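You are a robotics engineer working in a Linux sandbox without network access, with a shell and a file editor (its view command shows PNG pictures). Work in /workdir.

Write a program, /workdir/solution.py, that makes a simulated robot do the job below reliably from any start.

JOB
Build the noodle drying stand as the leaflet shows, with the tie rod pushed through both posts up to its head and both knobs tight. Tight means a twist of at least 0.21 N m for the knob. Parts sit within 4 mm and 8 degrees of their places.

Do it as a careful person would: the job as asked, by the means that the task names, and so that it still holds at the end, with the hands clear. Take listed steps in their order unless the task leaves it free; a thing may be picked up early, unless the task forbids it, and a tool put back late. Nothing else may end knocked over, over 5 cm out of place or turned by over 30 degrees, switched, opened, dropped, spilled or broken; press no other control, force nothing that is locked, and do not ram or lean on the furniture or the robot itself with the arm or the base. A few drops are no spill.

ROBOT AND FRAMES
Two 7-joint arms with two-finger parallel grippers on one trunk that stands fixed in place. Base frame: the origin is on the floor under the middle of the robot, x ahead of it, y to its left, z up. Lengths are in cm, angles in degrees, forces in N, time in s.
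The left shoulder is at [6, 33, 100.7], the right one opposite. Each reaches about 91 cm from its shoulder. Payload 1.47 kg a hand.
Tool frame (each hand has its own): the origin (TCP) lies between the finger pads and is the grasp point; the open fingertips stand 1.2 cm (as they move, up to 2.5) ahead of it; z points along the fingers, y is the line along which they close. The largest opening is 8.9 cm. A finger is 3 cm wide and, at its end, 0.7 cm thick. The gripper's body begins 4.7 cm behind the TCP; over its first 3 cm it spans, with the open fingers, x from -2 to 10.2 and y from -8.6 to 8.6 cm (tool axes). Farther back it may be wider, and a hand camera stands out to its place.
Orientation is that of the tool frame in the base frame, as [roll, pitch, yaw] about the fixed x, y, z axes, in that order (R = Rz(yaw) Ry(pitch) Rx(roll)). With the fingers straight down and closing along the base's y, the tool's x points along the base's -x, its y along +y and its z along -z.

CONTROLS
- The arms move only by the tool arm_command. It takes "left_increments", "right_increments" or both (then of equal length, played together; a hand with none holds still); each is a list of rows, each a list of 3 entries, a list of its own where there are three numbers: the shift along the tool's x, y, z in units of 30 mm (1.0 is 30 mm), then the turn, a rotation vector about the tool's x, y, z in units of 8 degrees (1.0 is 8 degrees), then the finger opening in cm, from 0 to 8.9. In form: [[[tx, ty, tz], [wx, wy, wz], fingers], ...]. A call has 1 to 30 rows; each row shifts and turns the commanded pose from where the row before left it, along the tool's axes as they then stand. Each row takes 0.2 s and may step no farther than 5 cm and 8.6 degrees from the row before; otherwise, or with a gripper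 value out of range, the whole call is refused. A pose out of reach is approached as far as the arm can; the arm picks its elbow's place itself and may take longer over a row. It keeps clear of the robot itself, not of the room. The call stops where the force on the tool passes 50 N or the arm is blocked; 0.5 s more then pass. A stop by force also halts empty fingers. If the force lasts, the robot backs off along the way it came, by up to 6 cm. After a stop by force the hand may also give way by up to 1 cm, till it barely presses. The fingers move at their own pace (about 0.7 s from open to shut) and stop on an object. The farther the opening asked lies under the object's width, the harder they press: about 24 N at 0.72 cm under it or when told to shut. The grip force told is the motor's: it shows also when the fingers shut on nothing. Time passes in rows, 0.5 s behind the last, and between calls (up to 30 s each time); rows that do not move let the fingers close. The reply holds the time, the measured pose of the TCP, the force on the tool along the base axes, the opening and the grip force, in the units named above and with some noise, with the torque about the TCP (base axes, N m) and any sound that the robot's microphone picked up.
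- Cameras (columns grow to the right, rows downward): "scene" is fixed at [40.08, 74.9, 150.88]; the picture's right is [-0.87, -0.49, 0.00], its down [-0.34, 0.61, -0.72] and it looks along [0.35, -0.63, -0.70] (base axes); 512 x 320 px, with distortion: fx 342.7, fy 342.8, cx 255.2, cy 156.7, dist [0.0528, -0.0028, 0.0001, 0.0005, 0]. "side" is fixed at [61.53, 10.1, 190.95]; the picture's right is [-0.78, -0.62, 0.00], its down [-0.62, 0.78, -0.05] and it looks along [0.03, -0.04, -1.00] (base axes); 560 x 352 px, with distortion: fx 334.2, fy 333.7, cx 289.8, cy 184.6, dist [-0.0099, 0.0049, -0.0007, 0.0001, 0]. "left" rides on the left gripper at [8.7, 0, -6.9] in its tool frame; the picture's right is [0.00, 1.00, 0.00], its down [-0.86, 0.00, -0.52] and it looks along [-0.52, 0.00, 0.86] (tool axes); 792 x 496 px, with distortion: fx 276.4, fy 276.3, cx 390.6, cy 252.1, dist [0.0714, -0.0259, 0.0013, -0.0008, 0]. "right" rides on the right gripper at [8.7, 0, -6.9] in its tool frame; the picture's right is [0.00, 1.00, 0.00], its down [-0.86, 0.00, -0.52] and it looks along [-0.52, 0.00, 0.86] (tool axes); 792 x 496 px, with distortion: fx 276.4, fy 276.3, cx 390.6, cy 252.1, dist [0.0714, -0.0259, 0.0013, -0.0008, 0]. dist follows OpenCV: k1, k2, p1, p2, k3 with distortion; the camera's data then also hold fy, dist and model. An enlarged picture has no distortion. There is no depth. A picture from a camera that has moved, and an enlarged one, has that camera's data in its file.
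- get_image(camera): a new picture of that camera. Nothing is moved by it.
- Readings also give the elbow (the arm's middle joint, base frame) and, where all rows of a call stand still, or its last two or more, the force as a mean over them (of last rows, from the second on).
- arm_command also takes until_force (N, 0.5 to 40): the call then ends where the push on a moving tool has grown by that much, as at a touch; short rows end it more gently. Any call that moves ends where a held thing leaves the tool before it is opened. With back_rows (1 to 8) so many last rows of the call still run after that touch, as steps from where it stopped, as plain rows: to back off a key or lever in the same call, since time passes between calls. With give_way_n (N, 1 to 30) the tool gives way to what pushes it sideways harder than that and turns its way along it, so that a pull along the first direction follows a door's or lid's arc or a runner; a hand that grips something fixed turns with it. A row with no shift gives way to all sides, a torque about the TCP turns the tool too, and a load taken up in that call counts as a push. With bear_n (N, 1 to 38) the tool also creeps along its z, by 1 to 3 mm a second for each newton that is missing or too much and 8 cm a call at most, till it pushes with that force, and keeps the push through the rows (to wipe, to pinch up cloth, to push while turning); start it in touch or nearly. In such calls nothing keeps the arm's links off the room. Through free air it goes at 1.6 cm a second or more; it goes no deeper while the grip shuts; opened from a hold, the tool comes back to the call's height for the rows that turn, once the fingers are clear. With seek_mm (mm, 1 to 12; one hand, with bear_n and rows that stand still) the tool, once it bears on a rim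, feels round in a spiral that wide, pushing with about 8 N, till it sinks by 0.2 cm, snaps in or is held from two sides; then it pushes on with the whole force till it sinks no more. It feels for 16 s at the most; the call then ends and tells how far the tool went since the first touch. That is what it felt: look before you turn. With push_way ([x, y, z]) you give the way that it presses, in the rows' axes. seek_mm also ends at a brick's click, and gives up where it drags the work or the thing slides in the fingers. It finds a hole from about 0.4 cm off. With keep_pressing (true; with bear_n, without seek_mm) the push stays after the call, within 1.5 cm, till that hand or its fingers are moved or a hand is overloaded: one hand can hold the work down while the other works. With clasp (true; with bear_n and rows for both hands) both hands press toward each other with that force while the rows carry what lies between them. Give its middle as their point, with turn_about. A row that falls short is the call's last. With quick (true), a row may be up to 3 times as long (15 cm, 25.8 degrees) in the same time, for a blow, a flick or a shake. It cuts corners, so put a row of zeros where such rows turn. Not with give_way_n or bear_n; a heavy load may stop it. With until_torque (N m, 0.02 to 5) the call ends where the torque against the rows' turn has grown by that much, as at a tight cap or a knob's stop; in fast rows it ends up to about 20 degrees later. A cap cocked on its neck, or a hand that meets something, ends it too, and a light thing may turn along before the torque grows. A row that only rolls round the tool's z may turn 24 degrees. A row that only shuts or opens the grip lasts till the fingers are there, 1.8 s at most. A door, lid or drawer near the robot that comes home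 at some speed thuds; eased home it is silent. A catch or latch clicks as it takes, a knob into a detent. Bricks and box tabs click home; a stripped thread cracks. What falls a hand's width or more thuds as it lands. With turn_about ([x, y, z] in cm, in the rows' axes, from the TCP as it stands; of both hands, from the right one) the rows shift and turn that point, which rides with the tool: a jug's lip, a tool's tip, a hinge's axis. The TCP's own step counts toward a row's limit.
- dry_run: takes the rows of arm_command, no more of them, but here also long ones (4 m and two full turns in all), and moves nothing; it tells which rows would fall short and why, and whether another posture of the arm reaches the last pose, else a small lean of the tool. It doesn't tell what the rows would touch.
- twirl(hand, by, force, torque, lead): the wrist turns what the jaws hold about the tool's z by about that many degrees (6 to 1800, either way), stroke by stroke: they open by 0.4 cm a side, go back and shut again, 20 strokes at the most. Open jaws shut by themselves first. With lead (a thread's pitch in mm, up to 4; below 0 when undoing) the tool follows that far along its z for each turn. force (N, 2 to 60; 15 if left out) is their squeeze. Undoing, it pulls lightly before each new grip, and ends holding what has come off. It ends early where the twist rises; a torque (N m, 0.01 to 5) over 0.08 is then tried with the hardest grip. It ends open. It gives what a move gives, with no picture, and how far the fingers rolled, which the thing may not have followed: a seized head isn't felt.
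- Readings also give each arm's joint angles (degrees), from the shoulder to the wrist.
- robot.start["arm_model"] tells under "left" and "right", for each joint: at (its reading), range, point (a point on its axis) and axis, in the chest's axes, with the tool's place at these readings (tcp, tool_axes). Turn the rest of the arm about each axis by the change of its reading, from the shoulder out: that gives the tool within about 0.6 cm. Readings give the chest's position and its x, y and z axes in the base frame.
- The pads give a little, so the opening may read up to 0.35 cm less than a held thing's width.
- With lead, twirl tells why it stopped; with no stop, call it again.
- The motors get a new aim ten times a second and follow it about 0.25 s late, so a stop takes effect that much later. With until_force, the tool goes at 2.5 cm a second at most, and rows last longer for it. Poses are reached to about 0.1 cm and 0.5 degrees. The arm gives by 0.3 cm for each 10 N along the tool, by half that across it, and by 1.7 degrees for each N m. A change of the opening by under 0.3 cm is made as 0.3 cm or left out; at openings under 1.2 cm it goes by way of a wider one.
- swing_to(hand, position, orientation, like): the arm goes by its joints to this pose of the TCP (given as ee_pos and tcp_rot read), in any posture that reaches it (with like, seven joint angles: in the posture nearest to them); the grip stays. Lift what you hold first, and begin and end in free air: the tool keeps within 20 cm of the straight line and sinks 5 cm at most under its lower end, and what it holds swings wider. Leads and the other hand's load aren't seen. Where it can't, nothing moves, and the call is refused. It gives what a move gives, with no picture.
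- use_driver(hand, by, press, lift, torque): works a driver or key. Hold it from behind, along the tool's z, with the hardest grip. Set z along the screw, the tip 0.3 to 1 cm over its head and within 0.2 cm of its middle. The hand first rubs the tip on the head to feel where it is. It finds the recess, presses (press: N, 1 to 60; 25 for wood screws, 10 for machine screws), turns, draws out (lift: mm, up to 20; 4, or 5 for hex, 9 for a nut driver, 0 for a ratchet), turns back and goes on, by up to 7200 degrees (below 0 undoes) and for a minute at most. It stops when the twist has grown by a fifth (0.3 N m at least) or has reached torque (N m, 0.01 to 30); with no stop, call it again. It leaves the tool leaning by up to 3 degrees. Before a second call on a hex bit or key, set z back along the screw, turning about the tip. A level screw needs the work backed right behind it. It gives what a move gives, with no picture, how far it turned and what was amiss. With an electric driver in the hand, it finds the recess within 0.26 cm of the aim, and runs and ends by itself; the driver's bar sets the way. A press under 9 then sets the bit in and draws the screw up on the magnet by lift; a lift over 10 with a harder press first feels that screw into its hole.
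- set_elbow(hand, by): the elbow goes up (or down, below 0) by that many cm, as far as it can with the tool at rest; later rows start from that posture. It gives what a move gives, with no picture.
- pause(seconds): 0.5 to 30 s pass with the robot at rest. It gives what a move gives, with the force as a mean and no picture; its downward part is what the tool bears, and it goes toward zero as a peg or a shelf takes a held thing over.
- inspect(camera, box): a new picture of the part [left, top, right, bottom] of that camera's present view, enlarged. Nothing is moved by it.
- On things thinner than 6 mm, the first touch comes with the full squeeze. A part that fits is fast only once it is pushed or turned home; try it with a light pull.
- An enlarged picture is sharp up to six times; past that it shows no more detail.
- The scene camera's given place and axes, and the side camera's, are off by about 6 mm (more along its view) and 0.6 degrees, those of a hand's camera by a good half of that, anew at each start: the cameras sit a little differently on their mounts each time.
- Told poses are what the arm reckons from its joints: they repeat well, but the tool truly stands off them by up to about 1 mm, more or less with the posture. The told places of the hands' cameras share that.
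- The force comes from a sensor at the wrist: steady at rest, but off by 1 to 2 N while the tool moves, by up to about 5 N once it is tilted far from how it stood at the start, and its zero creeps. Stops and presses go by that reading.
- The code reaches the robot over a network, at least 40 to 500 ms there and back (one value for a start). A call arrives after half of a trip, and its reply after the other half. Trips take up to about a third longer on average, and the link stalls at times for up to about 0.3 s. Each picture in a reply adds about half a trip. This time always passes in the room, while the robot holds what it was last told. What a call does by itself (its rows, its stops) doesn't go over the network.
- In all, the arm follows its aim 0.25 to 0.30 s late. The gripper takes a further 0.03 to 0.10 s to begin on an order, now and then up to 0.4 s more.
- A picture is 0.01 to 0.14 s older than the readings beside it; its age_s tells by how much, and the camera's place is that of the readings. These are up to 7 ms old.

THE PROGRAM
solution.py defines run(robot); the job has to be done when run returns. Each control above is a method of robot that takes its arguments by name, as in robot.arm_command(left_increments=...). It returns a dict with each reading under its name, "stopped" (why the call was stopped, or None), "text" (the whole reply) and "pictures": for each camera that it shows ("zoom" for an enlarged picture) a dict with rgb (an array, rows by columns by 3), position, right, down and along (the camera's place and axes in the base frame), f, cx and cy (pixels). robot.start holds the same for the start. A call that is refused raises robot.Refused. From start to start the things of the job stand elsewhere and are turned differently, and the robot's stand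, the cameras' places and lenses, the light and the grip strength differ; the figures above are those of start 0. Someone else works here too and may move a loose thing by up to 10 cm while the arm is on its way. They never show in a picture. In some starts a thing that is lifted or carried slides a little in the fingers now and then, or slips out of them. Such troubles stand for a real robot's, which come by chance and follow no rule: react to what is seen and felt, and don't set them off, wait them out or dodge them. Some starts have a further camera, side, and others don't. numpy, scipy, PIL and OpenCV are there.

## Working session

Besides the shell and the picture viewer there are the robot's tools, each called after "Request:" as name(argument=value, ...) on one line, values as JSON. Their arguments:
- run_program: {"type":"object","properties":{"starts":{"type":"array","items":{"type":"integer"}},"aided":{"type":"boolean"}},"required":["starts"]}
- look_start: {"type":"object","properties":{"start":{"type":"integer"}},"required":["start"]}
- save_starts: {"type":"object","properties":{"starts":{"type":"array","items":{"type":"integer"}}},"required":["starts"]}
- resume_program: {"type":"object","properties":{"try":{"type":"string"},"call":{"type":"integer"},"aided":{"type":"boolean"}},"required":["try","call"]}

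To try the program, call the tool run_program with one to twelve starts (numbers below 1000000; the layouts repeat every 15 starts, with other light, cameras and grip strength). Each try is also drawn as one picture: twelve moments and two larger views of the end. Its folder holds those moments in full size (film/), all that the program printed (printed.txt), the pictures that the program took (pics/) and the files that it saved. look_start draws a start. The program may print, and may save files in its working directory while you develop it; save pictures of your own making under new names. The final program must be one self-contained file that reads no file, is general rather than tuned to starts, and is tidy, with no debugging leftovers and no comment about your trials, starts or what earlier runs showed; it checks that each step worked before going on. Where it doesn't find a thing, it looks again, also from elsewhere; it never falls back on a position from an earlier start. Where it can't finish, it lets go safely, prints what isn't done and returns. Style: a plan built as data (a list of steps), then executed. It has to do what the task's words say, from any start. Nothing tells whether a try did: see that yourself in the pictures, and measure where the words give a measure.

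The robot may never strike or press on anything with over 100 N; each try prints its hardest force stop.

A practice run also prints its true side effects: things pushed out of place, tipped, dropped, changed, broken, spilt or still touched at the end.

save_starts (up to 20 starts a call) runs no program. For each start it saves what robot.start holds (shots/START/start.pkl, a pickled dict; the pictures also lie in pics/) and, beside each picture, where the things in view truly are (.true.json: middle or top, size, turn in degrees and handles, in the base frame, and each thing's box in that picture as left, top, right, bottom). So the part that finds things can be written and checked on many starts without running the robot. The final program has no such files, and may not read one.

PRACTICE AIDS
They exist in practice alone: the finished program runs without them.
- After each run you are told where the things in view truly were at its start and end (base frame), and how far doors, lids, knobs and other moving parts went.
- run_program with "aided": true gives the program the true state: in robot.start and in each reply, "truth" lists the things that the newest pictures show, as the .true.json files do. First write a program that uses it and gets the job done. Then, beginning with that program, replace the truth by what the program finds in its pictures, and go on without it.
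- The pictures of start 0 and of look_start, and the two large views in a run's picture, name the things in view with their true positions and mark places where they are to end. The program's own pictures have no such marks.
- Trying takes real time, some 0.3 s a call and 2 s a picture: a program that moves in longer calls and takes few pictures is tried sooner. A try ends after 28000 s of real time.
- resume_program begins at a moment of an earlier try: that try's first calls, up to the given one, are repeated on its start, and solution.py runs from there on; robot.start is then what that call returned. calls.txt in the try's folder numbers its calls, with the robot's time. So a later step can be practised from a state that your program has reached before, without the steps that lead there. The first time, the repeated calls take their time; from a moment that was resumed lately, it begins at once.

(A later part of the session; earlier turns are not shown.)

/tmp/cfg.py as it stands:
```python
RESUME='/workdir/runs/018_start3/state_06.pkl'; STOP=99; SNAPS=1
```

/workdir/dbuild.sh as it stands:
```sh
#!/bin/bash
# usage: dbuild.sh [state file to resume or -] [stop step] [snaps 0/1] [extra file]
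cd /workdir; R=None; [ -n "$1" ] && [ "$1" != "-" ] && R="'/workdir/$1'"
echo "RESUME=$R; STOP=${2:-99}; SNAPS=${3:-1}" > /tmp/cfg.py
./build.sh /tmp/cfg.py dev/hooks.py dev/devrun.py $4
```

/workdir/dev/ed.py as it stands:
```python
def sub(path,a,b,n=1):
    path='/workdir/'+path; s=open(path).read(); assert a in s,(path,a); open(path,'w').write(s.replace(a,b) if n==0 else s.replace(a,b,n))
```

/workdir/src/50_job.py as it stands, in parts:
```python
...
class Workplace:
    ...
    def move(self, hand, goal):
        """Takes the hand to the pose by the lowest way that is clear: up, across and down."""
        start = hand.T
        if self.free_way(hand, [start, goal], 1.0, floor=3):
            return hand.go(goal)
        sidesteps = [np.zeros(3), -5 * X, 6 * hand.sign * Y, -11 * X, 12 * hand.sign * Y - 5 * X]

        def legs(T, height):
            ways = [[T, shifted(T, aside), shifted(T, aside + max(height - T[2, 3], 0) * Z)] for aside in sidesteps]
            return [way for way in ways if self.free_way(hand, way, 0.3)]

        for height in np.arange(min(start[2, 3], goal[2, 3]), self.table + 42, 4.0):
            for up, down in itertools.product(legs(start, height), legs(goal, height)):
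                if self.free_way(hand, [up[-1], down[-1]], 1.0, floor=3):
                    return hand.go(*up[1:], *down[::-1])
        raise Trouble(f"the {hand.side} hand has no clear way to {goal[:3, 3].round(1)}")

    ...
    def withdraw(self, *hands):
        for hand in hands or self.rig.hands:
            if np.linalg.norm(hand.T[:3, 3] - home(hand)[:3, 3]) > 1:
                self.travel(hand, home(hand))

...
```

```bash
cd /workdir && cat src/55_handling.py
```

```text
# ---------------------------------------------------------------- handling parts

def pinch(point, yaw, lean, gap, floor):
    """The tool's pose with the lowest corner of its fingertips over the point, at the height floor."""
    R = facing(yaw, lean)
    corner = R @ [-np.clip(lean / 10, -1.5, 1.5), 0, fingertip(gap)]
    drop = fingertip(gap) * np.cos(np.radians(lean)) + 1.5 * abs(np.sin(np.radians(lean)))
    return pose([point[0] - corner[0], point[1] - corner[1], floor + drop], R)


def turns(axis, step):
    return [pose(R=rot(axis, angle)) for angle in range(0, 360, step)]


class Transfer:
    """How a part is to be handled: by which hand, with the tool at which pose in the part's frame,
    and to which pose on the board."""

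    def __init__(self, hand, part, grasp, seat, width, play):
        self.hand, self.part, self.grasp, self.seat, self.width, self.play = hand, part, grasp, seat, width, play


class Job(Workplace):
    """Picks parts up, brings them to their places and lets them go."""

    def choose(self, name, key):
        parts = [part for part in self.loose if part.name == name]
        if not parts:
            raise Trouble(f"no loose {name} is in sight")
        return min(parts, key=key)

    def plan(self, hands, part, grasps, seats, prefer, width, play):
        """The first grasp that is clear both where the part lies and at one of its seats.

        grasps are tool poses; seats are poses of the part on the board that are all alike;
        prefer is the tool's best orientation there. The fingers open by play on each side.
        """
        for hand, T in itertools.product(hands, grasps):
            if self.free_way(hand, [shifted(T, 4 * Z), T], 0.1, gap=width + 2 * play, ignore=[part], other_at=[home(self.other(hand))]):
                grasp = inv(part.T) @ T
                for seat in sorted(seats, key=lambda seat: apart(self.board.T @ seat @ grasp, prefer)):
                    there = self.board.T @ seat @ grasp
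                    if hand.reaches(shifted(there, 4 * Z)) and self.free(hand, there, 0.1, width + 2 * play, [part], other_at=[home(self.other(hand))]):
                        return Transfer(hand, part, grasp, seat, width, play)
        raise Trouble(f"no grasp of the {part.name} is clear")

    def post_watcher(self, transfer, point, azimuth, elevation):
        """Sets the free hand where it sees that point on the board and is not in the other's way."""
        there = self.board.T @ transfer.seat @ transfer.grasp
        busy = [transfer.part.T @ transfer.grasp, there, shifted(there, 7 * Z)]
        self.watch(self.other(transfer.hand), apply(self.board.T, point), azimuth, elevation, busy)

    def pick(self, transfer):
        """Takes up a loose part, which is measured on the way in: from beside it and from above."""
        hand, part = transfer.hand, transfer.part
        hand.opening = transfer.width + 2 * transfer.play
        slides = [pose(d * unit(part.T[:3, :3] @ np.ptp(part.shape.bounds, axis=0) ** 4)) for d in (-1, 1)]
        goal = part.T @ transfer.grasp
        lookouts = [shifted(goal, 8 * Z - back * X + aside * hand.sign * goal[:3, 1] * np.sign(goal[1, 1]))
                    for back in (0, 3, 6, 9) for aside in (8, -8)]
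        self.travel(hand, next((T for T in lookouts if self.free(hand, T, 1.0)), lookouts[-1]))
        views = [self.rig.look(hand)]
        self.measure(part, views, KINDS[part.name].doubt, slides)
        self.move(hand, shifted(part.T @ transfer.grasp, 4 * Z))
        self.measure(part, views + [self.rig.look(hand)], KINDS[part.name].doubt, slides)
        self.close_on(transfer, Z)
        hand.go(shifted(hand.T, 4 * Z), step=2)

    def close_on(self, transfer, way_out):
        """Brings the open fingers round the part, against that direction, and shuts them."""
        hand, part, goal = transfer.hand, transfer.part, transfer.part.T @ transfer.grasp
        hand.go(shifted(goal, 2.5 * way_out))
        if hand.feel(goal, 5, 0.5) and (hand.T - goal)[:3, 3] @ way_out > 0.25:
            raise Trouble(f"the fingers met something on their way to the {part.name}")
        hand.grip(0)
        if abs(hand.gap - transfer.width) > 0.4:
            raise Trouble(f"the fingers did not close on the {part.name}")
        self.loose = [other for other in self.loose if other is not part]
        self.built = {key: other for key, other in self.built.items() if other is not part}
        part.T, part.hand, part.gap, hand.load = inv(hand.T) @ part.T, hand, hand.gap, part

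    def hold_board(self):
        """The left hand's fingertips press the board down at its far left corner."""
        hand, corner = self.left, apply(self.board.T, [4.8, 13.5, 0])
        T = pinch(corner, -75, 50, 0, corner[2])
        hand.grip(0)
        self.travel(hand, shifted(T, 2 * Z))
        if not hand.feel(shifted(T, -0.5 * Z), 3):
            raise Trouble("the fingers missed the board")
        hand.play(hand.still(3), bear_n=20, keep_pressing=True, push_way=(-hand.T[2, :3]).tolist())

    def release_board(self):
        self.left.go(shifted(self.left.T, 3 * Z))

    def measure_load(self, hand, views, droop=0.7):
        """Measures how the held part sits in the fingers; it may have slid or turned between the pads."""
        pads = pose(1.5 * Z)
        slips = [pads @ twist([x, 0, z, 0, turn, 0]) @ inv(pads) for size in (1, -1, 2, -2)
                 for x, z, turn in size * np.diag([0.6, 0.6, 4])]
        self.measure(hand.load, views, lambda T: doubt([0.5, 0.1, 0.5], [droop, 3, droop], inv(T) @ pads), slips)

    def look(self, hand, posts=()):
        """Pictures from the working hand and the other, with the board and these posts measured anew in them."""
        views = [self.rig.look(h) for h in (hand, self.other(hand))]
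        self.follow_stand(views)
        for post in posts:
            end = np.sign(apply(inv(self.board.T), post.T[:3, 3])[1])
            post.T = self.on_board(0, end * SOCKET_Y, -SOCKET_DEPTH)
            leans = [about(post.T[:3, 3], rot(axis, lean)) for axis in (X, Y) for lean in (-2.5, 2.5)]
            self.measure(post, views, lambda T: doubt([0.04, 0.04, 0.03], [1.5, 1.5, 0.5]), leans)
            note("post on board", untwist(inv(self.board.T) @ post.T))
        return views

    def aim(self, hand, target, posts=(), **options):
        """Brings the held part to the pose target(), by what the cameras show of it and of the stand."""
        for _ in range(3):
            hand.go(target() @ inv(hand.load.T))
            self.measure_load(hand, self.look(hand, posts), **options)
            error = untwist(inv(target()) @ hand.T @ hand.load.T)
            note("aim error", error)
            if np.linalg.norm(error[:3]) < 0.4 and np.linalg.norm(error[3:]) < 2:
                break
        if hand.miss(target() @ inv(hand.load.T)) > 0.15:
            hand.go(target() @ inv(hand.load.T))

    def lower(self, hand, above, hover, force, posts=(), **options):
        """Feels the held part down into its place; if it lands on a rim, it is lifted and aimed anew.

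        above(height) is the part's pose that far over its place.
        """
        for nudge in 0.12 * np.array([0 * X, 0 * X, X, -X, Y, -Y]):
            self.aim(hand, lambda: shifted(above(hover), nudge), posts, **options)
            hand.feel(shifted(above(-0.5), nudge) @ inv(hand.load.T), force)
            height = (hand.T @ hand.load.T - above(0))[2, 3]
            note("lowered to", height, untwist(inv(above(0)) @ hand.T @ hand.load.T))
            if height < 0.3:
                return
        raise Trouble(f"the {hand.load.name} does not go into its place")

    def let_go(self, transfer, key):
        """Opens the fingers; the part now counts as built."""
        hand, part = transfer.hand, transfer.part
        part.T, part.hand, hand.load = hand.T @ part.T, None, None
        self.built[key] = part
        hand.grip(transfer.width + 2 * transfer.play)

    def off_seat(self, transfer):
        """The part's shift and turn from its seat."""
        T = transfer.hand.T @ transfer.part.T if transfer.part.hand else transfer.part.T
        return untwist(inv(self.board.T @ transfer.seat) @ T)


def note(*things):
    pass
```

```bash
cd /workdir && cat src/60_steps.py src/90_plan.py; cat dev/e9.py; ls dev runs
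```

```text
# ---------------------------------------------------------------- the leaflet's steps

def ahead(direction):
    """The heading of a line, taken the way that leads away from the robot."""
    return heading(direction if direction[0] > 0 else -direction)


def set_pan(job):
    """The pan is taken by one end wall and set between the cleats."""
    pan = job.choose("pan", lambda part: 0)
    hand = job.left if pan.T[1, 3] > 0 else job.right
    yaw = ahead(pan.T[:3, 0])
    wall = pan.T[:3, 3] + rot(Z, yaw) @ [-1.5, hand.sign * (PAN_Y - PAN_WALL), 0]
    grasps = [pinch(wall, yaw, lean, 0.2, pan.T[2, 3] + 0.6) for lean in (40, 45, 50, 30)]
    transfer = job.plan([hand], pan, grasps, turns(Z, 180), facing(0, 40), 0.25, 0.6)
    job.post_watcher(transfer, [0, -hand.sign * 8, 2], -hand.sign * 150, 70)
    job.pick(transfer)

    def above(height):
        return job.board.T @ transfer.seat @ pose(height * Z)

    job.move(hand, above(3) @ inv(pan.T))
    job.aim(hand, lambda: above(1.4), droop=2)
    hand.feel(above(-0.4) @ inv(pan.T), 4)
    note("pan seated", job.off_seat(transfer))
    job.let_go(transfer, "pan")
    hand.go(shifted(hand.T, 4 * Z), step=2)
    job.measure(pan, job.look(hand), lambda T: doubt(0.3, 2))
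    note("pan lies", job.off_seat(transfer))
    job.withdraw()


def stand_post(job, end):
    """A post is taken near its middle, turned upright and put into its socket."""
    post = job.choose("post", lambda part: -part.T[1, 3])
    grasps = [pinch(point, heading(post.T[:3, 2]) + back, lean, 2.2, point[2] - POST_HALF + 0.3)
              for back in (0, 180) for point in apply(post.T, np.outer((12.5, 15, 10), Z)) for lean in (0, 10, -15, 20)]
    seats = [pose([0, end * SOCKET_Y, -SOCKET_DEPTH]) @ turn for turn in turns(Z, 180)]
    transfer = job.plan([job.right, job.left], post, grasps, seats, facing(0, 90), 2 * POST_HALF, 0.55)
    hand = transfer.hand
    job.post_watcher(transfer, [0, end * SOCKET_Y, 3], -hand.sign * (100 if end != hand.sign else 130), 35)
    job.pick(transfer)

    def above(height):
        return job.board.T @ transfer.seat @ pose((SOCKET_DEPTH + height) * Z)

    job.move(hand, above(3) @ inv(post.T))
    job.aim(hand, lambda: above(0.8))
    hand.feel(above(-SOCKET_DEPTH - 0.5) @ inv(post.T), 8)
    note("post seated", job.off_seat(transfer))
    job.let_go(transfer, ("post", end))
    hand.go(shifted(hand.T, -6 * hand.T[:3, 2]), step=2)
    job.measure(post, job.look(hand), lambda T: doubt(0.2, 2))
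    note("post stands", job.off_seat(transfer))
    job.withdraw()


def hole_in(post, face):
    """The middle of the cross hole on the post's left (1) or right (-1) face."""
    return apply(post.T, [0, face * np.sign(post.T[1, 1]) * POST_HALF, HOLE_Z])


def tie_rod_at(job, like, depth, dip=0.0):
    """The tie rod's pose, rolled like the given one, with its tip that deep behind the right post's outer face
    and dipping by that angle."""
    start = hole_in(job.built["post", -1], -1)
    way = unit(hole_in(job.built["post", 1], -1) - start)
    level = pose(start + (depth - TIE_LONG) * way, turn_onto(like[:3, 2], way) @ like[:3, :3])
    return about(start + POST_HALF * way, rot(np.cross(Z, way), dip)) @ level


def push_tie_rod(job, depth, dip):
    """Slides the held tie rod in. The right post leans with the drag and may bind; drawing back frees it."""
    hand = job.right
    like, tool = hand.T @ hand.load.T, inv(hand.load.T)
    for force in (9, 9, 12, 12, 15, 18):
        if not hand.feel(tie_rod_at(job, like, depth, dip) @ tool, force, 0.3):
            return
        reached = (inv(tie_rod_at(job, like, 0)) @ hand.T @ hand.load.T)[2, 3]
        note("bound at", reached)
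        hand.go(tie_rod_at(job, like, reached - 0.8, dip) @ tool, step=0.5)
    raise Trouble("the tie rod does not slide in")


def enter_tie_rod(job):
    """The tie rod is pushed through the right post until it balances there."""
    tie, near = job.choose("tie rod", lambda part: 0), job.built["post", -1]
    grasps = [pinch(point, heading(tie.T[:3, 2]), lean, 1.2, max(point[2] - 0.75, job.table + 0.2))
              for point in apply(tie.T, np.outer((7.5,), Z)) for lean in (50, 45, 35)]
    height = HOLE_Z - SOCKET_DEPTH
    seats = [pose([0, -SOCKET_Y - POST_HALF - 20, height], rot(X, -90)) @ turn for turn in turns(Z, 10)]
    transfer = job.plan([job.right], tie, grasps, seats, rot(Y, -15) @ facing(90, 50), 2 * TIE_RADIUS, 0.6)
    hand = transfer.hand
    job.post_watcher(transfer, [0, -SOCKET_Y - 3, height], 170, 20)
    job.pick(transfer)

    def entered(depth):
        return tie_rod_at(job, job.board.T @ transfer.seat, depth)

    job.move(hand, entered(-3) @ inv(tie.T))
    job.aim(hand, lambda: entered(-0.8), [near])
    job.hold_board()
    push_tie_rod(job, 1.5, 0)
    push_tie_rod(job, 4, 1.5)
    push_tie_rod(job, 15, 1.5)
    push_tie_rod(job, 19.2, 0.5)
    hand.go(entered(18.7) @ inv(tie.T), within=0.15)
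    job.let_go(transfer, "tie rod")
    hand.go(shifted(hand.T, 4 * Z - 2 * Y), step=2)


def thread_tie_rod(job):
    """The tie rod is taken anew between the posts, near its tip, and led through the left post."""
    hand, tie, far = job.right, job.built["tie rod"], job.built["post", 1]
    way, point = tie.T[:3, 2], apply(tie.T, (TIE_LONG - 7.8) * Z)
    T = about(point, rot(way, -58)) @ pinch(point, heading(way), 12, 1.2, point[2] - 1.2)
    transfer = Transfer(hand, tie, inv(tie.T) @ T, None, 2 * TIE_RADIUS, 0.8)
    hand.opening = transfer.width + 2 * transfer.play
    back = unit(-T[:3, 2] + way * (way @ T[:3, 2]))
    job.travel(hand, shifted(T, 6 * back))
    pivot = job.on_board(0, -SOCKET_Y, HOLE_Z - SOCKET_DEPTH)[:3, 3]
    droops = [pose(-0.06 * droop * way) @ about(pivot, rot(X, droop)) for droop in (-7, -4, -2, 2, 4, 7)]
    job.measure(tie, job.look(hand), lambda T: doubt([0.1, 0.1, 0.2], 3, pose(apply(inv(T), pivot))), droops)
    note("tie", untwist(inv(tie_rod_at(job, tie.T, 0)) @ tie.T))
    job.close_on(transfer, back)
    like, span = hand.T @ tie.T, 2 * SOCKET_Y

    def entered(depth, dip=0):
        return tie_rod_at(job, like, depth, dip)

    hand.go(entered((inv(entered(0)) @ like)[2, 3], 1) @ inv(tie.T), step=0.5, turn=2)
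    push_tie_rod(job, span - 1.5, 1)
    job.aim(hand, lambda: entered(span - 0.9), [far])
    push_tie_rod(job, TIE_LONG - 0.5, 0)
    for force in (7, 12, 15):
        hand.feel(entered(TIE_LONG + 2.5) @ inv(tie.T), force, 0.15)
        note("tie", untwist(inv(entered(TIE_LONG)) @ hand.T @ tie.T))
    hand.go(entered(TIE_LONG + 0.1) @ inv(tie.T), within=0.15)
    job.let_go(transfer, "tie rod")
    hand.go(shifted(hand.T, 6 * back), step=2)
    job.release_board()
    job.measure(tie, job.look(hand), lambda T: doubt([0.1, 0.1, 0.5], 0.5, pose(17 * Z)))
    note("tie", untwist(inv(tie_rod_at(job, tie.T, TIE_LONG)) @ tie.T))
    job.withdraw()


def fit_bar(job, end):
    """A notched bar is taken at its middle and lowered over the post's stud onto its tenon."""
    bar, post = job.choose("bar", lambda part: -part.T[1, 3]), job.built["post", end]
    grasps = [pinch(bar.T[:3, 3] - 0.4 * X, ahead(bar.T[:3, 0]), lean, 2.4, bar.T[2, 3] + 0.3) for lean in (45, 50, 35)]
    seats = [pose([0, end * SOCKET_Y, SHOULDER_Z - SOCKET_DEPTH]) @ turn for turn in turns(Z, 180)]
    transfer = job.plan([job.right, job.left], bar, grasps, seats, facing(0, 45), 2 * BAR_HALF, 0.55)
    hand = transfer.hand
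    job.post_watcher(transfer, transfer.seat[:3, 3], -hand.sign * 135, 0)
    job.pick(transfer)

    def above(height):
        return pose(apply(post.T, (SHOULDER_Z + height) * Z), (job.board.T @ transfer.seat)[:3, :3])

    job.move(hand, shifted(above(5), 4 * hand.sign * Y) @ inv(bar.T))
    job.measure_load(hand, job.look(hand, [post]))
    hand.go(above(5) @ inv(bar.T))
    job.lower(hand, above, 3.8, 5, [post])
    note("bar seated", job.off_seat(transfer))
    hand.go(shifted(hand.T, (job.board.T @ transfer.seat - hand.T @ bar.T)[:3, 3] * [1, 1, 0]))
    job.let_go(transfer, ("bar", end))
    hand.go(shifted(hand.T, 4 * Z), step=2)
    job.measure(bar, job.look(hand, [post]), lambda T: doubt(0.3, 2))
    note("bar lies", job.off_seat(transfer))
    job.withdraw()

# ---------------------------------------------------------------- the plan

PLAN = [("look over the table", Job.survey),
        ("flour pan", set_pan),
        ("left post", stand_post, 1),
        ("right post", stand_post, -1),
        ("tie rod, through the right post", enter_tie_rod),
        ("tie rod, through the left post", thread_tie_rod),
        ("left bar", fit_bar, 1),
        ("right bar", fit_bar, -1)]


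def run(robot):
    job = Job(robot)
    for name, step, *arguments in PLAN:
        step(job, *arguments)

def knob_test(job,end):
    hand=job.left if end>0 else job.right; other=job.other(hand)
    post,bar=job.built['post',end],job.built['bar',end]
    knob=job.choose('knob',lambda p:-end*p.T[1,3])
    top=job.on_board(0,end*SOCKET_Y,SHOULDER_Z+BAR_HIGH-SOCKET_DEPTH)[:3,3]
    mid=heading(top-hand.shoulder); lean=20
    def pin(p,yaw): return pinch(p-rot(Z,yaw)@X*1.4,yaw,lean,3,p[2]+0.3)
    grasps=[pin(knob.T[:3,3],heading(knob.T[:3,3]-hand.shoulder)+d) for d in (0,20,-20,40,-40,60,-60)]
    seats=[pose([0,end*SOCKET_Y,SHOULDER_Z+BAR_HIGH-SOCKET_DEPTH])@t for t in turns(Z,10)]
    transfer=job.plan([hand],knob,grasps,seats,facing(mid+50,lean),2*KNOB_RADIUS,0.5)
    note('reach',[(d,hand.reaches(pin(top+2*Z,mid+d))) for d in range(-120,121,30)])
    job.post_watcher(transfer,transfer.seat[:3,3],-hand.sign*125,5)
    job.pick(transfer)
    def above(h): return pose(apply(post.T,(SHOULDER_Z+BAR_HIGH+h)*Z),(job.board.T@transfer.seat)[:3,:3])
    job.move(hand,above(4)@inv(knob.T))
    views=job.look(hand,[post]); job.measure(bar,views,lambda T:doubt([.5,.5,.05],[1,1,2]))
    job.aim(hand,lambda:above(2.2),[post])
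    hand.feel(above(0)@inv(knob.T),3,0.15)
    note('knob touches',untwist(inv(above(0))@hand.T@knob.T))
    v=job.rig.look(other); job.rig.zoom(other,v,top,5)
    axis=above(0)[:3,3]
    for k in range(14):
        start=hand.command
        goals=[about(axis,rot(Z,-a))@start for a in range(8,105,8)]
        st=hand.play(hand.rows(goals,1,8.5),bear_n=3,push_way=(-hand.T[2,:3]).tolist(),until_torque=0.3)
        note('stroke',k,untwist(inv(above(0))@hand.T@knob.T),st)
        if k%3==0 or st:
            v=job.rig.look(other); job.rig.zoom(other,v,top,5)
            note([ (t['centre'],t['yaw'],t['tilt']) for t in TRUTH[0] if t['name'] in('knob','notched bar','post') and abs(t['centre'][1]-top[1])<3 and t['centre'][2]>80])
        hand.load=None
        hand.grip(4)
        if st: break
        T=hand.command; back=heading(start[:3,0])-heading(T[:3,0]); back%=360
        hand.go(*[about(axis,rot(Z,a))@T for a in np.linspace(0,back,14)[1:]],turn=8.5)
        hand.grip(0)
    hand.go(shifted(hand.T,4*Z))
PLAN.append(('knob test',knob_test,1))
dev:
devrun.py
dims.py
e1.py
e2.py
e3.py
e4.py
e5.py
e6.py
e7.py
e8.py
e9.py
ed.py
hooks.py
kin.py
lib0.py
off.py
t_col.py
t_find.py
t_grip.py
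t_pan.py
vis0.py

runs:
002_start0
003_start0
004_start0
005_start0
006_start0
007_start0
007_start21
008_start0
009_start0
010_start0
011_start0
011_start3
012_start0
012_start3
013_start3
014_start3
015_start3
016_start3
017_start3
018_start3
019_start3
020_start3
```

```bash
cd /workdir && cat dev/hooks.py dev/devrun.py dev/off.py dev/ed.py dev/kin.py; ls runs/020_start3 runs/020_start3/film | head -60; tail -30 runs/020_start3/printed.txt
```

```text
# ================================================================ development hooks
import pickle, os, time, traceback
from PIL import Image
np.set_printoptions(precision=2, suppress=True, linewidth=200)
NCALL=[0]; NOW=[0]; TRUTH=[None]; VERBOSE=[1]
LOG=open('log.txt','w',buffering=1)
def log(*a): print(*a,file=LOG)
_call=Rig.call
def _c(self,name,**a):
    r=_call(self,name,**a); NCALL[0]+=1
    if 't' in r: NOW[0]=r['t']
    if r.get('truth'): TRUTH[0]=r['truth']
    if name not in ('get_image','inspect','dry_run'):
        side=a.get('hand') or ('left' if 'left_increments' in a else 'right' if 'right_increments' in a else None)
        extra=[l for l in r['text'].split('\n') if not l.startswith(('t:','left_','right_','chest')) and 'joints allow' not in l]
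        for h in self.hands:
            if side in (None,h.side) and (VERBOSE[0] or extra):
                log(f'  #{NCALL[0]} {NOW[0]:.0f}s {name[:5]} {h.side[0]}',h.T[:3,3],'f',h.force,'tq',h.torque,'gap',h.gap,'q',h.joints.round().astype(int),len(a.get(h.side+'_increments',[])) or '',{k:v for k,v in a.items() if 'incre' not in k and k not in('hand','position','orientation','like')} or '',[e[:400] for e in extra] or '')
    return r
Rig.call=_c
_vi=View.__init__
def _v(self,picture,mount,tools,gaps):
    _vi(self,picture,mount,tools,gaps); self.pic=dict(picture); self.gaps=gaps
    self.side=min(tools,key=lambda s:np.linalg.norm(apply(tools[s],EYE)-self.told[:3,3])) if tools else None
View.__init__=_v
def draw(view,parts,scene,scale=2,reach=2):
    im=cv2.resize(view.rgb.astype(np.uint8),None,fx=scale,fy=scale,interpolation=cv2.INTER_CUBIC)
    for p in parts:
        e=Edges(view,p,scene,reach)
        if not len(e.P): continue
        uv=view.project(apply(p.pose_in(view),e.P)); h=e.hits()
        for (u,v),ok in zip(uv,h):
            cv2.circle(im,(int(((u+.5)*scale-.5)*16),int(((v+.5)*scale-.5)*16)),14,(0,255,0) if ok else (255,0,255),-1,cv2.LINE_AA,4)
    return im
def snap(name,view,parts,scene):
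    Image.fromarray(draw(view,parts,scene)).save(f'dbg_{NCALL[0]:03d}_{name}.jpg',quality=88)

def note(*things):
    txt=[]; part=views=scene=None
    for t in things:
        if isinstance(t,Part): part=t; txt.append(t.name)
        elif isinstance(t,list) and t and isinstance(t[0],View): views=t
        elif isinstance(t,list) and t and isinstance(t[0],Part): scene=t
        elif isinstance(t,float): txt.append('%.2f'%t)
        else: txt.append(str(t))
    if part is not None and TRUTH[0] and views:
        T=part.pose_in(views[-1]); mid={'post':[0,0,11.2],'tie rod':[0,0,13.6],'bar':[0,0,1],'knob':[0,0,1.1],'pan':[0,0,1.1],'board':[0,0,-1.1]}.get(part.name,[0,0,0])
        c=apply(T,mid); tt=min(TRUTH[0],key=lambda t:np.linalg.norm(np.array(t['centre'])-c))
        txt.append(f"| est-true {c-tt['centre']} {tt['name']} yaw {tt['yaw']} tilt {tt['tilt']}")
    log('*',*txt)
    if views and part is not None:
        pickle.dump(dict(views=[dict(pic=v.pic,side=v.side,mount=vars(v.mount),tools=v.tools,gaps=v.gaps,T=v.T) for v in views],scene=[(p.name,p.T,p.hand.side if p.hand else None) for p in scene],part=scene.index(part) if part in scene else None,truth=TRUTH[0]),open(f'dbg_{NCALL[0]:03d}_{part.name.replace(" ","")}.pkl','wb'))
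    if views and part is not None and SNAPS:
        Image.fromarray(np.vstack([draw(v,[part]+scene[:1],scene) for v in views[-2:]])).save(f'dbg_{NCALL[0]:03d}_{part.name.replace(" ","")}.jpg',quality=85)
def save_state(job,i):
    parts=job.scene; idx={id(p):k for k,p in enumerate(parts)}
    st=dict(table=job.table,parts=[(p.name,p.T,p.hand.side if p.hand else None) for p in parts],built={k:idx[id(p)] for k,p in job.built.items()},loose=[idx[id(p)] for p in job.loose],
            hands={h.side:(h.mount.T,h.mount.margin,h.opening,h.mount.cast) for h in job.rig.hands},ncall=NCALL[0],next=i+1,arm_model=job.rig.robot.start['arm_model'],chest=job.rig.robot.start['chest position'])
    pickle.dump(st,open(f'state_{i+1:02d}.pkl','wb'))
def load_state(robot,path):
    st=pickle.load(open(path,'rb')); robot.start.setdefault('arm_model',st['arm_model']); robot.start.setdefault('chest position',st['chest'])
    job=Job(robot); H={h.side:h for h in job.rig.hands}; parts=[]
    for n,T,h in st['parts']:
        p=Part(n,KINDS[n].shape,T); parts.append(p)
        if h: p.hand=H[h]; H[h].load=p; p.gap=H[h].gap
    job.table=st['table']; job.board=parts[0]; job.built={k:parts[i] for k,i in st['built'].items()}; job.loose=[parts[i] for i in st['loose']]
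    for s,(T,m,o,c) in st['hands'].items(): H[s].mount.cast=c; H[s].mount.T=T; H[s].mount.margin=m; H[s].opening=o
    NCALL[0]=st['ncall']
    return job,st['next']
def run(robot):
    job,first=(Job(robot),0) if not RESUME else load_state(robot,RESUME)
    for i,(name,step,*arguments) in enumerate(PLAN):
        if i<first or i>=STOP: continue
        log('=====',i,name,'from call',NCALL[0]); print('step',i,name,'from call',NCALL[0])
        try: step(job,*arguments)
        except Exception:
            print(traceback.format_exc()[-700:]); log(traceback.format_exc()); return
        save_state(job,i)
    print('end at call',NCALL[0])
import sys, json, glob, os
from PIL import Image
for f in sorted(glob.glob('/workdir/src/[1-3]*.py')): exec(open(f).read())
np.set_printoptions(precision=3, suppress=True, linewidth=170)
TOLD={'left':pose([8.605,0.14,-6.883],np.c_[[0,1,0],[-0.856,0,-0.517],[-0.517,0,0.856]]),'right':pose([8.648,-0.052,-7.008],np.c_[[0,1,0],[-0.856,0,-0.517],[-0.517,0,0.856]])}
def loadv(path,side,mount,gap=8.9):
    c=json.load(open(path[:-4]+'.json')); c['rgb']=np.array(Image.open(path).convert('RGB'))
    v=View(c,mount,{}, {side:gap}); v.tools={side:v.told@inv(TOLD[side])}; v.path=path
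    return v
def draw(view,parts,scene,scale=2,reach=2,crop=None):
    im=cv2.resize(view.rgb.astype(np.uint8),None,fx=scale,fy=scale,interpolation=cv2.INTER_CUBIC)
    for p in parts:
        e=Edges(view,p,scene,reach)
        if not len(e.P): continue
        uv=view.project(apply(p.pose_in(view),e.P)); h=e.hits()
        for (u,v),ok in zip(uv,h):
            cv2.circle(im,(int(((u+.5)*scale-.5)*16),int(((v+.5)*scale-.5)*16)),16,(0,255,0) if ok else (255,0,255),-1,cv2.LINE_AA,4)
    if crop: im=im[crop[1]*scale:crop[3]*scale,crop[0]*scale:crop[2]*scale]
    return im
def lying(c,yaw,back):
    R=rot(Z,yaw)@rot(Y,90); return pose(np.array(c)-back*R[:,2],R)
def from_truth(t):
    c=np.array(t['centre'],float); n=t['name']; y=t['yaw']+90
    if n=='base board': return Part(n,BOARD,pose([c[0],c[1],76.84],rot(Z,y)))
    if n=='flour pan': return Part(n,PAN,pose([c[0],c[1],74],rot(Z,y)))
    if n=='post': return Part(n,POST,lying(c,y,11.2))
    if n=='notched bar': return Part(n,BAR,pose([c[0],c[1],74],rot(Z,y)))
    if n=='tie rod': return Part(n,TIE,lying(c,y,13.6))
    if n=='drying rod': return Part(n,ROD,lying(c,y,0))
    if n=='knob': return Part(n,KNOB,pose([c[0],c[1],74]))
def truth_scene(s):
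    th={}
    for f in glob.glob(f'/workdir/shots/{s%15}/pics/*.true.json'):
        for t in json.load(open(f))['things']: th[(t['name'],tuple(t['centre']))]=t
    return [p for p in (from_truth(t) for k,t in sorted(th.items())) if p]
def flat_spread(p,s=1,a=3):
    if p.shape in (POST,): return [0,s,s,a,0,0]
    if p.shape in (TIE,ROD): return [0.1,s,s,a,0.5,0]
    if p.shape is KNOB: return [s,s,0,0,0,0]
    return [s,s,0,0,0,a]
DOWN=np.diag([-1.,1,-1])
import pickle,time
class _H:
    def __init__(s,side): s.side=side
def loadd(path):
    d=pickle.load(open(path,'rb')); V=[]
    for v in d['views']:
        m=Mount(); vars(m).update(v['mount']); w=View(v['pic'],m,v['tools'],v['gaps']); w.T=v['T']; w.side=v['side']; V.append(w)
    S=[]
    for n,T,h in d['scene']:
        p=Part(n,KINDS[n].shape,T); p.hand=_H(h) if h else None; S.append(p)
    return V,S,(S[d['part']] if d['part'] is not None else None),d['truth']
def sub(path,a,b,n=1):
    path='/workdir/'+path; s=open(path).read(); assert a in s,(path,a); open(path,'w').write(s.replace(a,b) if n==0 else s.replace(a,b,n))
import numpy as np, pickle
from scipy.spatial.transform import Rotation as Rot
from scipy.optimize import least_squares
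d=pickle.load(open('/workdir/shots/0/start.pkl','rb'))
M=d['arm_model']; CH=np.array(d['chest position'])
def fk(side,q,pts=False):
    m=M[side]; R=np.eye(3); t=np.zeros(3); P=[]
    for i in range(7):
        a=np.array(m['axis'][i]); a=a/np.linalg.norm(a); p=np.array(m['point'][i])
        P.append(R@p+t+CH)
        Ri=Rot.from_rotvec(a*np.radians(q[i]-m['at'][i])).as_matrix()
        t=t+R@(p-Ri@p); R=R@Ri
    out=R@np.array(m['tcp'])+t+CH, R@np.array(m['tool_axes']).T
    return (out+(P,)) if pts else out
if __name__=='__main__':
    print(fk('right',[32.7,61.4,-4,20.9,-7.6,79.1,-148.4]))
    for q4 in (0,10,20,23,26,30,40,50,60):
        p,R,P=fk('right',[0,0,0,q4,0,0,0],True); print(q4,np.linalg.norm(P[4]-P[0]), R.T@(p-P[4]))
    import json,glob
    for s in range(15):
        for f in glob.glob(f'/workdir/shots/{s}/pics/*side.true.json'):
            for t in json.load(open(f))['things']:
                if t['name']=='base board':
                    c=np.array(t['centre'][:2]); a=np.radians(t['yaw']); u=np.array([np.cos(a),np.sin(a)])
                    print(s,np.linalg.norm(c+13*u-[6,-33]).round(1),np.linalg.norm(c-13*u-[6,33]).round(1))
runs/020_start3:
calls.txt
dbg_175_bar.jpg
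dbg_175_bar.pkl
dbg_177_bar.jpg
dbg_177_bar.pkl
dbg_184_bar.jpg
dbg_184_bar.pkl
dbg_184_post.jpg
dbg_184_post.pkl
dbg_188_bar.jpg
dbg_188_bar.pkl
dbg_188_post.jpg
dbg_188_post.pkl
dbg_194_bar.jpg
dbg_194_bar.pkl
dbg_194_post.jpg
dbg_194_post.pkl
film
film.png
log.txt
pics
printed.txt
solution.py

runs/020_start3/film:
00_298s.png
01_298s.png
02_315s.png
03_315s.png
04_315s.png
05_315s.png
06_332s.png
07_332s.png
08_332s.png
09_332s.png
10_346s.png
11_346s.png
step 6 left bar from call 170
Traceback (most recent call last):
  File "solution.py", line 1275, in run
    try: step(job,*arguments)
         ~~~~^^^^^^^^^^^^^^^^
  File "solution.py", line 1181, in fit_bar
    job.withdraw()
    ~~~~~~~~~~~~^^
  File "solution.py", line 768, in withdraw
    self.travel(hand, home(hand))
    ~~~~~~~~~~~^^^^^^^^^^^^^^^^^^
  File "solution.py", line 760, in travel
    self.move(hand, self.overhead(hand, hand.T))
    ~~~~~~~~~^^^^^^^^^^^^^^^^^^^^^^^^^^^^^^^^^^^
  File "solution.py", line 747, in move
    raise Trouble(f"the {hand.side} hand has no clear way to {goal[:3, 3].round(1)}")
<run_path>.Trouble: the left hand has no clear way to [ 60.2  23.6 108.1]
```

View /workdir/start0/pics/000_scene.png

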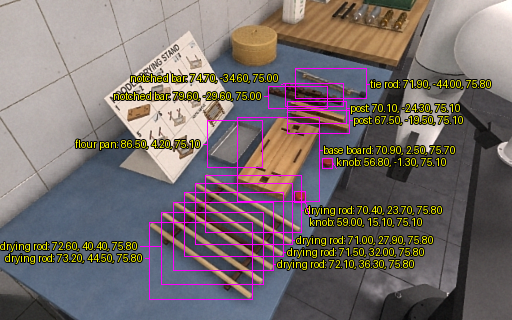

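View /workdir/runs/020_start3/film.png

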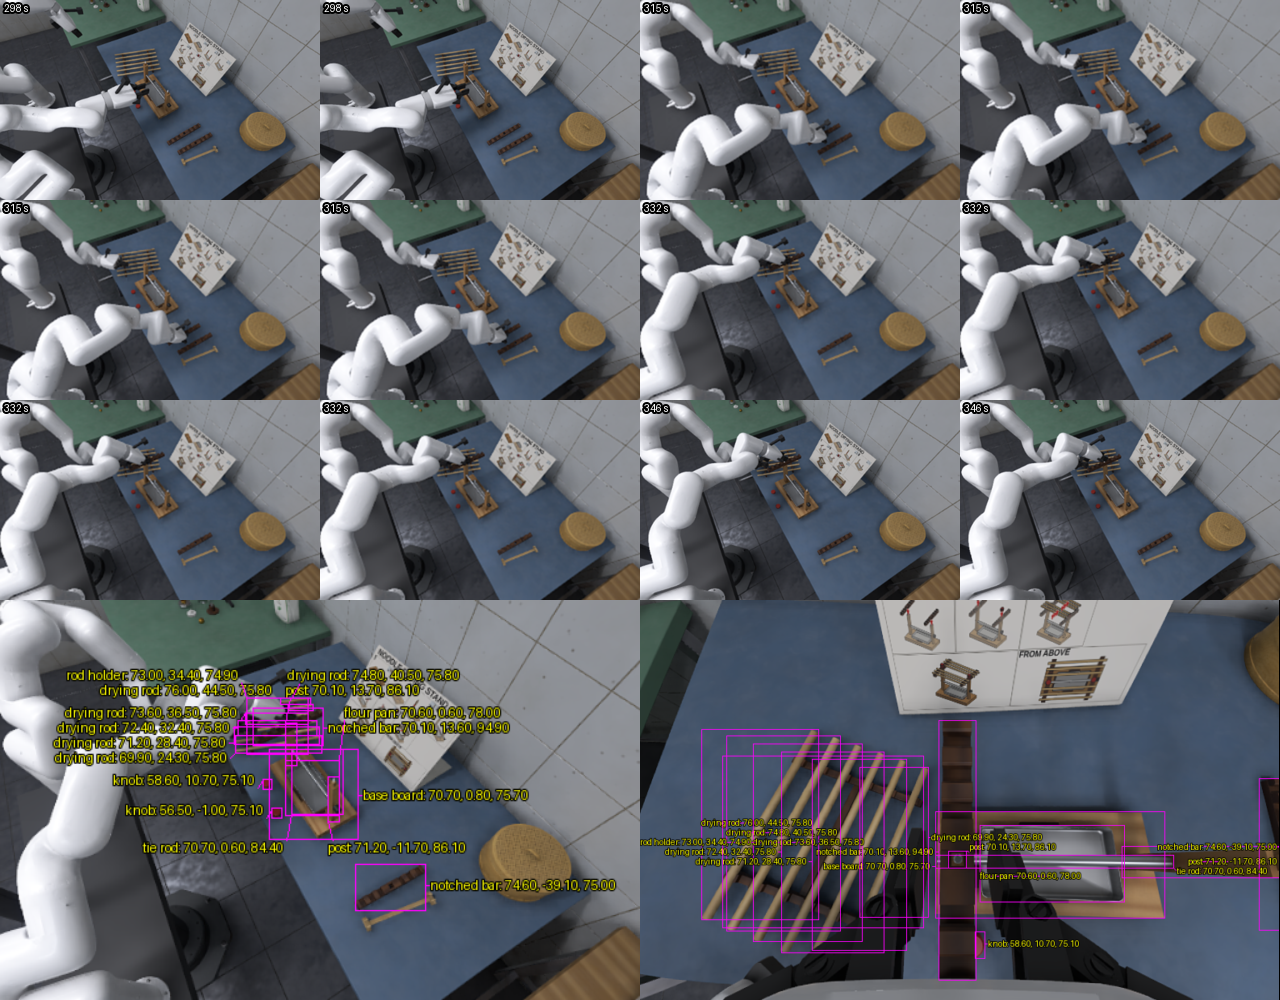

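```bash
cd /workdir && cat runs/020_start3/log.txt | cut -c1-260 | head -70; tail -5 runs/020_start3/calls.txt
```

```text
===== 6 left bar from call 170
  #171 305s swing l [ 60.22  23.68 108.1 ] f [-4.1  2.   2.5] tq [0.31 0.31 0.24] gap 0.0 q [ -31   -3   22  138  122   71 -142]   
  #172 306s arm_c l [60.24 23.67 89.85] f [-4.6  2.1  2.2] tq [0.29 0.31 0.28] gap 0.0 q [ -32   28   21  135  119   79 -169] 5  
  #173 308s swing r [ 71.24 -39.16 108.12] f [-0.3  0.6 -0.2] tq [-0.07 -0.06 -0.03] gap 2.81 q [ 31   9 -38 109  27  21 -27]   
  #174 310s arm_c r [ 71.3  -39.19  85.35] f [ 0.2 -0.2 -0.6] tq [ 0.01 -0.02  0.02] gap 3.49 q [   5   31   -5  105  107    2 -105] 6  
* measure bar 0.84 297 [-0.05 -0.03 -0.07 -0.    0.   -0.04] | est-true [-0.04  0.03  0.06] notched bar yaw -89.0 tilt 0
  #176 313s arm_c r [ 71.11 -31.49  81.19] f [ 0.  -0.4 -0.2] tq [ 0.03 -0.01  0.05] gap 3.49 q [  23   38  -17  100  132    2 -119] 3  
* measure bar 0.81 620 [ 0.02  0.   -0.02 -0.    0.    0.04] | est-true [-0.02  0.03  0.04] notched bar yaw -89.0 tilt 0
  #178 315s arm_c r [ 71.05 -31.16  79.67] f [ 0.2  0.  -0.2] tq [-0.01  0.01  0.01] gap 3.49 q [  25   40  -20  100  135    4 -120] 1  
  #179 317s arm_c r [ 71.11 -31.23  77.13] f [ 0.  -0.2 -0.5] tq [ 0.01 -0.03  0.03] gap 3.49 q [  26   44  -22   99  140    7 -123] 6 {'until_force': 5} 
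  #180 318s arm_c r [ 71.09 -31.2   77.12] f [-0.1 -0.2 -0.5] tq [ 0.   -0.09  0.03] gap 2.4 q [  26   44  -22   99  140    7 -123] 1  
  #181 320s arm_c r [ 71.08 -30.97  81.14] f [-0.1 -0.3 -1. ] tq [ 0.01 -0.03  0.04] gap 2.4 q [  24   38  -18  100  133    2 -119] 2  
  #182 332s arm_c r [ 68.89   9.75 102.05] f [ 0.  -0.2 -0.9] tq [ 0.   -0.01  0.01] gap 2.4 q [ 80  53 -64  77  30  35  24] 21  
* board 0.92 336 [ 0.01  0.03  0.   -0.    0.   -0.06]
* measure post 0.89 154 [ 0.03  0.02 -0.03  2.7   0.45 -0.27] | est-true [0.04 0.07 0.07] post yaw -88.0 tilt 3
* post on board [ 0.03 13.   -1.95  2.7   0.45 -0.27]
* measure bar 0.71 477 [ 0.08  0.05 -0.02 -0.13  0.   -0.08] | est-true [-0.04 -0.03  0.05] notched bar yaw -87.0 tilt 0
  #185 335s arm_c r [ 69.18  12.57 102.03] f [ 0.1  0.4 -1.1] tq [-0.06 -0.02 -0.03] gap 2.4 q [ 77  56 -63  69  30  39  27] 1  
  #186 336s arm_c r [ 69.17  12.63 100.91] f [-0.2  0.1 -0.6] tq [-0.02  0.   -0.01] gap 2.4 q [ 77  57 -63  70  30  38  28] 1  
* board 0.94 343 [ 0.02 -0.03  0.02 -0.    0.    0.05]
* measure post 0.76 151 [ 0.03  0.02 -0.03  2.54  0.33  0.2 ] | est-true [0.02 0.08 0.09] post yaw -88.0 tilt 3
* post on board [ 0.03 13.   -1.95  2.54  0.33  0.2 ]
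* measure bar 0.77 508 [-0.01  0.   -0.03  0.12  0.03  0.08] | est-true [0.03 0.06 0.09] notched bar yaw -87.0 tilt 0
* aim error [ 0.02 -0.11  0.04  0.2  -0.07  0.03]
  #189 342s arm_c r [69.13 12.85 97.07] f [-0.3  0.1  0.3] tq [ 0.   -0.02  0.  ] gap 2.4 q [ 77  59 -61  73  31  33  28] 18 {'until_force': 5} ["stopped in row 18 (right hand): the force on the tool changed by as much as was asked; the commanded pose now lies
* lowered to -0.00 [ 0.02 -0.04 -0.    0.41 -0.27  0.04]
* bar seated [ 0.16 -0.86 -0.05  0.41 -0.27  0.04]
  #190 343s arm_c r [68.96 13.61 97.03] f [ 0.  -0.4 -1.1] tq [ 0.01 -0.04  0.03] gap 2.4 q [ 77  60 -61  71  30  34  30] 1  
  #191 344s arm_c r [68.96 13.62 97.04] f [-0.1 -0.2 -0.5] tq [ 0.01 -0.05  0.03] gap 3.43 q [ 77  60 -61  71  30  34  30] 1  
  #192 346s arm_c r [ 68.97  13.59 101.04] f [ 0.1 -0.1 -0.2] tq [0.   0.   0.01] gap 3.43 q [ 76  58 -62  68  28  39  29] 2  
* board 0.93 396 [-0.01  0.03 -0.   -0.    0.   -0.06]
* measure post 0.77 113 [ 0.03  0.03 -0.01  0.36 -0.07  0.63] | est-true [0.03 0.03 0.11] post yaw -87.0 tilt 1
* post on board [ 0.03 13.01 -1.93  0.36 -0.07  0.63]
* measure bar 0.79 615 [-0.04  0.01  0.02  0.52  0.11  0.06] | est-true [-0.02  0.06  0.02] notched bar yaw -87.0 tilt 1
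* bar lies [-0.03 -0.1  -0.07  0.64  0.04  0.12]
Traceback (most recent call last):
  File "solution.py", line 1275, in run
    try: step(job,*arguments)
         ~~~~^^^^^^^^^^^^^^^^
  File "solution.py", line 1181, in fit_bar
    job.withdraw()
    ~~~~~~~~~~~~^^
  File "solution.py", line 768, in withdraw
    self.travel(hand, home(hand))
    ~~~~~~~~~~~^^^^^^^^^^^^^^^^^^
  File "solution.py", line 760, in travel
    self.move(hand, self.overhead(hand, hand.T))
    ~~~~~~~~~^^^^^^^^^^^^^^^^^^^^^^^^^^^^^^^^^^^
  File "solution.py", line 747, in move
    raise Trouble(f"the {hand.side} hand has no clear way to {goal[:3, 3].round(1)}")
<run_path>.Trouble: the left hand has no clear way to [ 60.2  23.6 108.1]

190 343.1 s arm_command
191 344.2 s arm_command
192 345.5 s arm_command
193 345.8 s get_image
194 346.1 s get_image
```

```bash
cd /workdir && python3 - <<'E'
import sys; sys.path.insert(0,'dev')
from ed import sub
sub('src/50_job.py','''        for hand in hands or self.rig.hands:
            if np.linalg.norm(hand.T''','''        """Takes the hands out of the way, the higher one first."""
        for hand in sorted(hands or self.rig.hands, key=lambda hand: -hand.T[2, 3]):
            if np.linalg.norm(hand.T''')
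sub('src/50_job.py','''        sidesteps = [np.zeros(3), -5 * X, 6 * hand.sign * Y, -11 * X, 12 * hand.sign * Y - 5 * X]

        def legs(T, height):
''','''
        def legs(T, height):
            sidesteps = [0 * X, -5 * X, 6 * hand.sign * Y, -7 * T[:3, 2], -11 * X, 12 * hand.sign * Y - 5 * X]
''')
E
./dbuild.sh runs/018_start3/state_06.pkl 99 1 dev/e9.py
```

```text
(no output)
```

Request:
resume_program(try="018_start3", call=170, aided=true)

```text
start 3: the program ran to its end; ended at 418 s after 63 calls; force stops 0; side effects: none; picture: runs/021_start3/film.png
truly, at the start (base frame, cm): base board middle [70.7, 0.8, 75.7], turned -88.0 degrees; post middle [70.9, -19.6, 75.1], turned -83.0 degrees; notched bar middle [72.2, -31.3, 75.0], turned -89.0 degrees; post middle [68.3, -26.2, 75.1], turned -85.0 degrees; notched bar middle [74.6, -39.1, 75.0], turned -91.0 degrees; tie rod middle [72.2, -45.6, 75.8], turned -99.0 degrees; drying rod middle [76.0, 44.5, 75.8], turned -107.0 degrees; drying rod middle [74.8, 40.5, 75.8], turned -107.0 degrees; drying rod middle [73.6, 36.5, 75.8], turned -107.0 degrees; drying rod middle [72.4, 32.4, 75.8], turned -107.0 degrees; drying rod middle [71.2, 28.4, 75.8], turned -107.0 degrees; drying rod middle [69.9, 24.3, 75.8], turned -107.0 degrees; flour pan middle [88.0, 3.7, 75.1], turned -87.0 degrees; knob middle [58.6, 10.7, 75.1], turned -98.0 degrees; knob middle [56.5, -1.0, 75.1], turned -82.0 degrees
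truly, at the end (base frame, cm): base board middle [70.7, 0.8, 75.7], turned -88.0 degrees; post middle [70.1, 13.5, 86.1], turned -87.0 degrees; notched bar middle [70.1, 13.4, 94.9], turned -87.0 degrees; post middle [71.2, -12.2, 86.1], turned -87.0 degrees; notched bar middle [71.3, -12.3, 94.9], turned -87.0 degrees; tie rod middle [70.7, 0.2, 84.3], turned 3.0 degrees; drying rod middle [76.0, 44.5, 75.8], turned -107.0 degrees; drying rod middle [74.8, 40.5, 75.8], turned -107.0 degrees; drying rod middle [73.6, 36.5, 75.8], turned -107.0 degrees; drying rod middle [72.4, 32.4, 75.8], turned -107.0 degrees; drying rod middle [71.2, 28.4, 75.8], turned -107.0 degrees; drying rod middle [69.9, 24.3, 75.8], turned -107.0 degrees; flour pan middle [70.6, 0.6, 78.0], turned -88.0 degrees; knob middle [58.6, 10.7, 75.1], turned -98.0 degrees; knob middle [56.5, -1.0, 75.1], turned -82.0 degrees
step 6 left bar from call 170
step 7 right bar from call 202
step 8 knob test from call 230
"solution.py", line 1276, in run
    try: step(job,*arguments)
         ~~~~^^^^^^^^^^^^^^^^
  File "solution.py", line 1294, in knob_test
    job.pick(transfer)
    ~~~~~~~~^^^^^^^^^^
  File "solution.py", line 917, in pick
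    self.travel(hand, next((T for T in lookouts if self.free(hand, T, 1.0)), lookouts[-1]))
    ~~~~~~~~~~~^^^^^^^^^^^^^^^^^^^^^^^^^^^^^^^^^^^^^^^^^^^^^^^^^^^^^^^^^^^^^^^^^^^^^^^^^^^^
  File "solution.py", line 763, in travel
    self.move(hand, goal)
    ~~~~~~~~~^^^^^^^^^^^^
  File "solution.py", line 747, in move
    raise Trouble(f"the {hand.side} hand has no clear way to {goal[:3, 3].round(1)}")
<run_path>.Trouble: the left hand has no clear way to [45.7  3.7 85.3]
```

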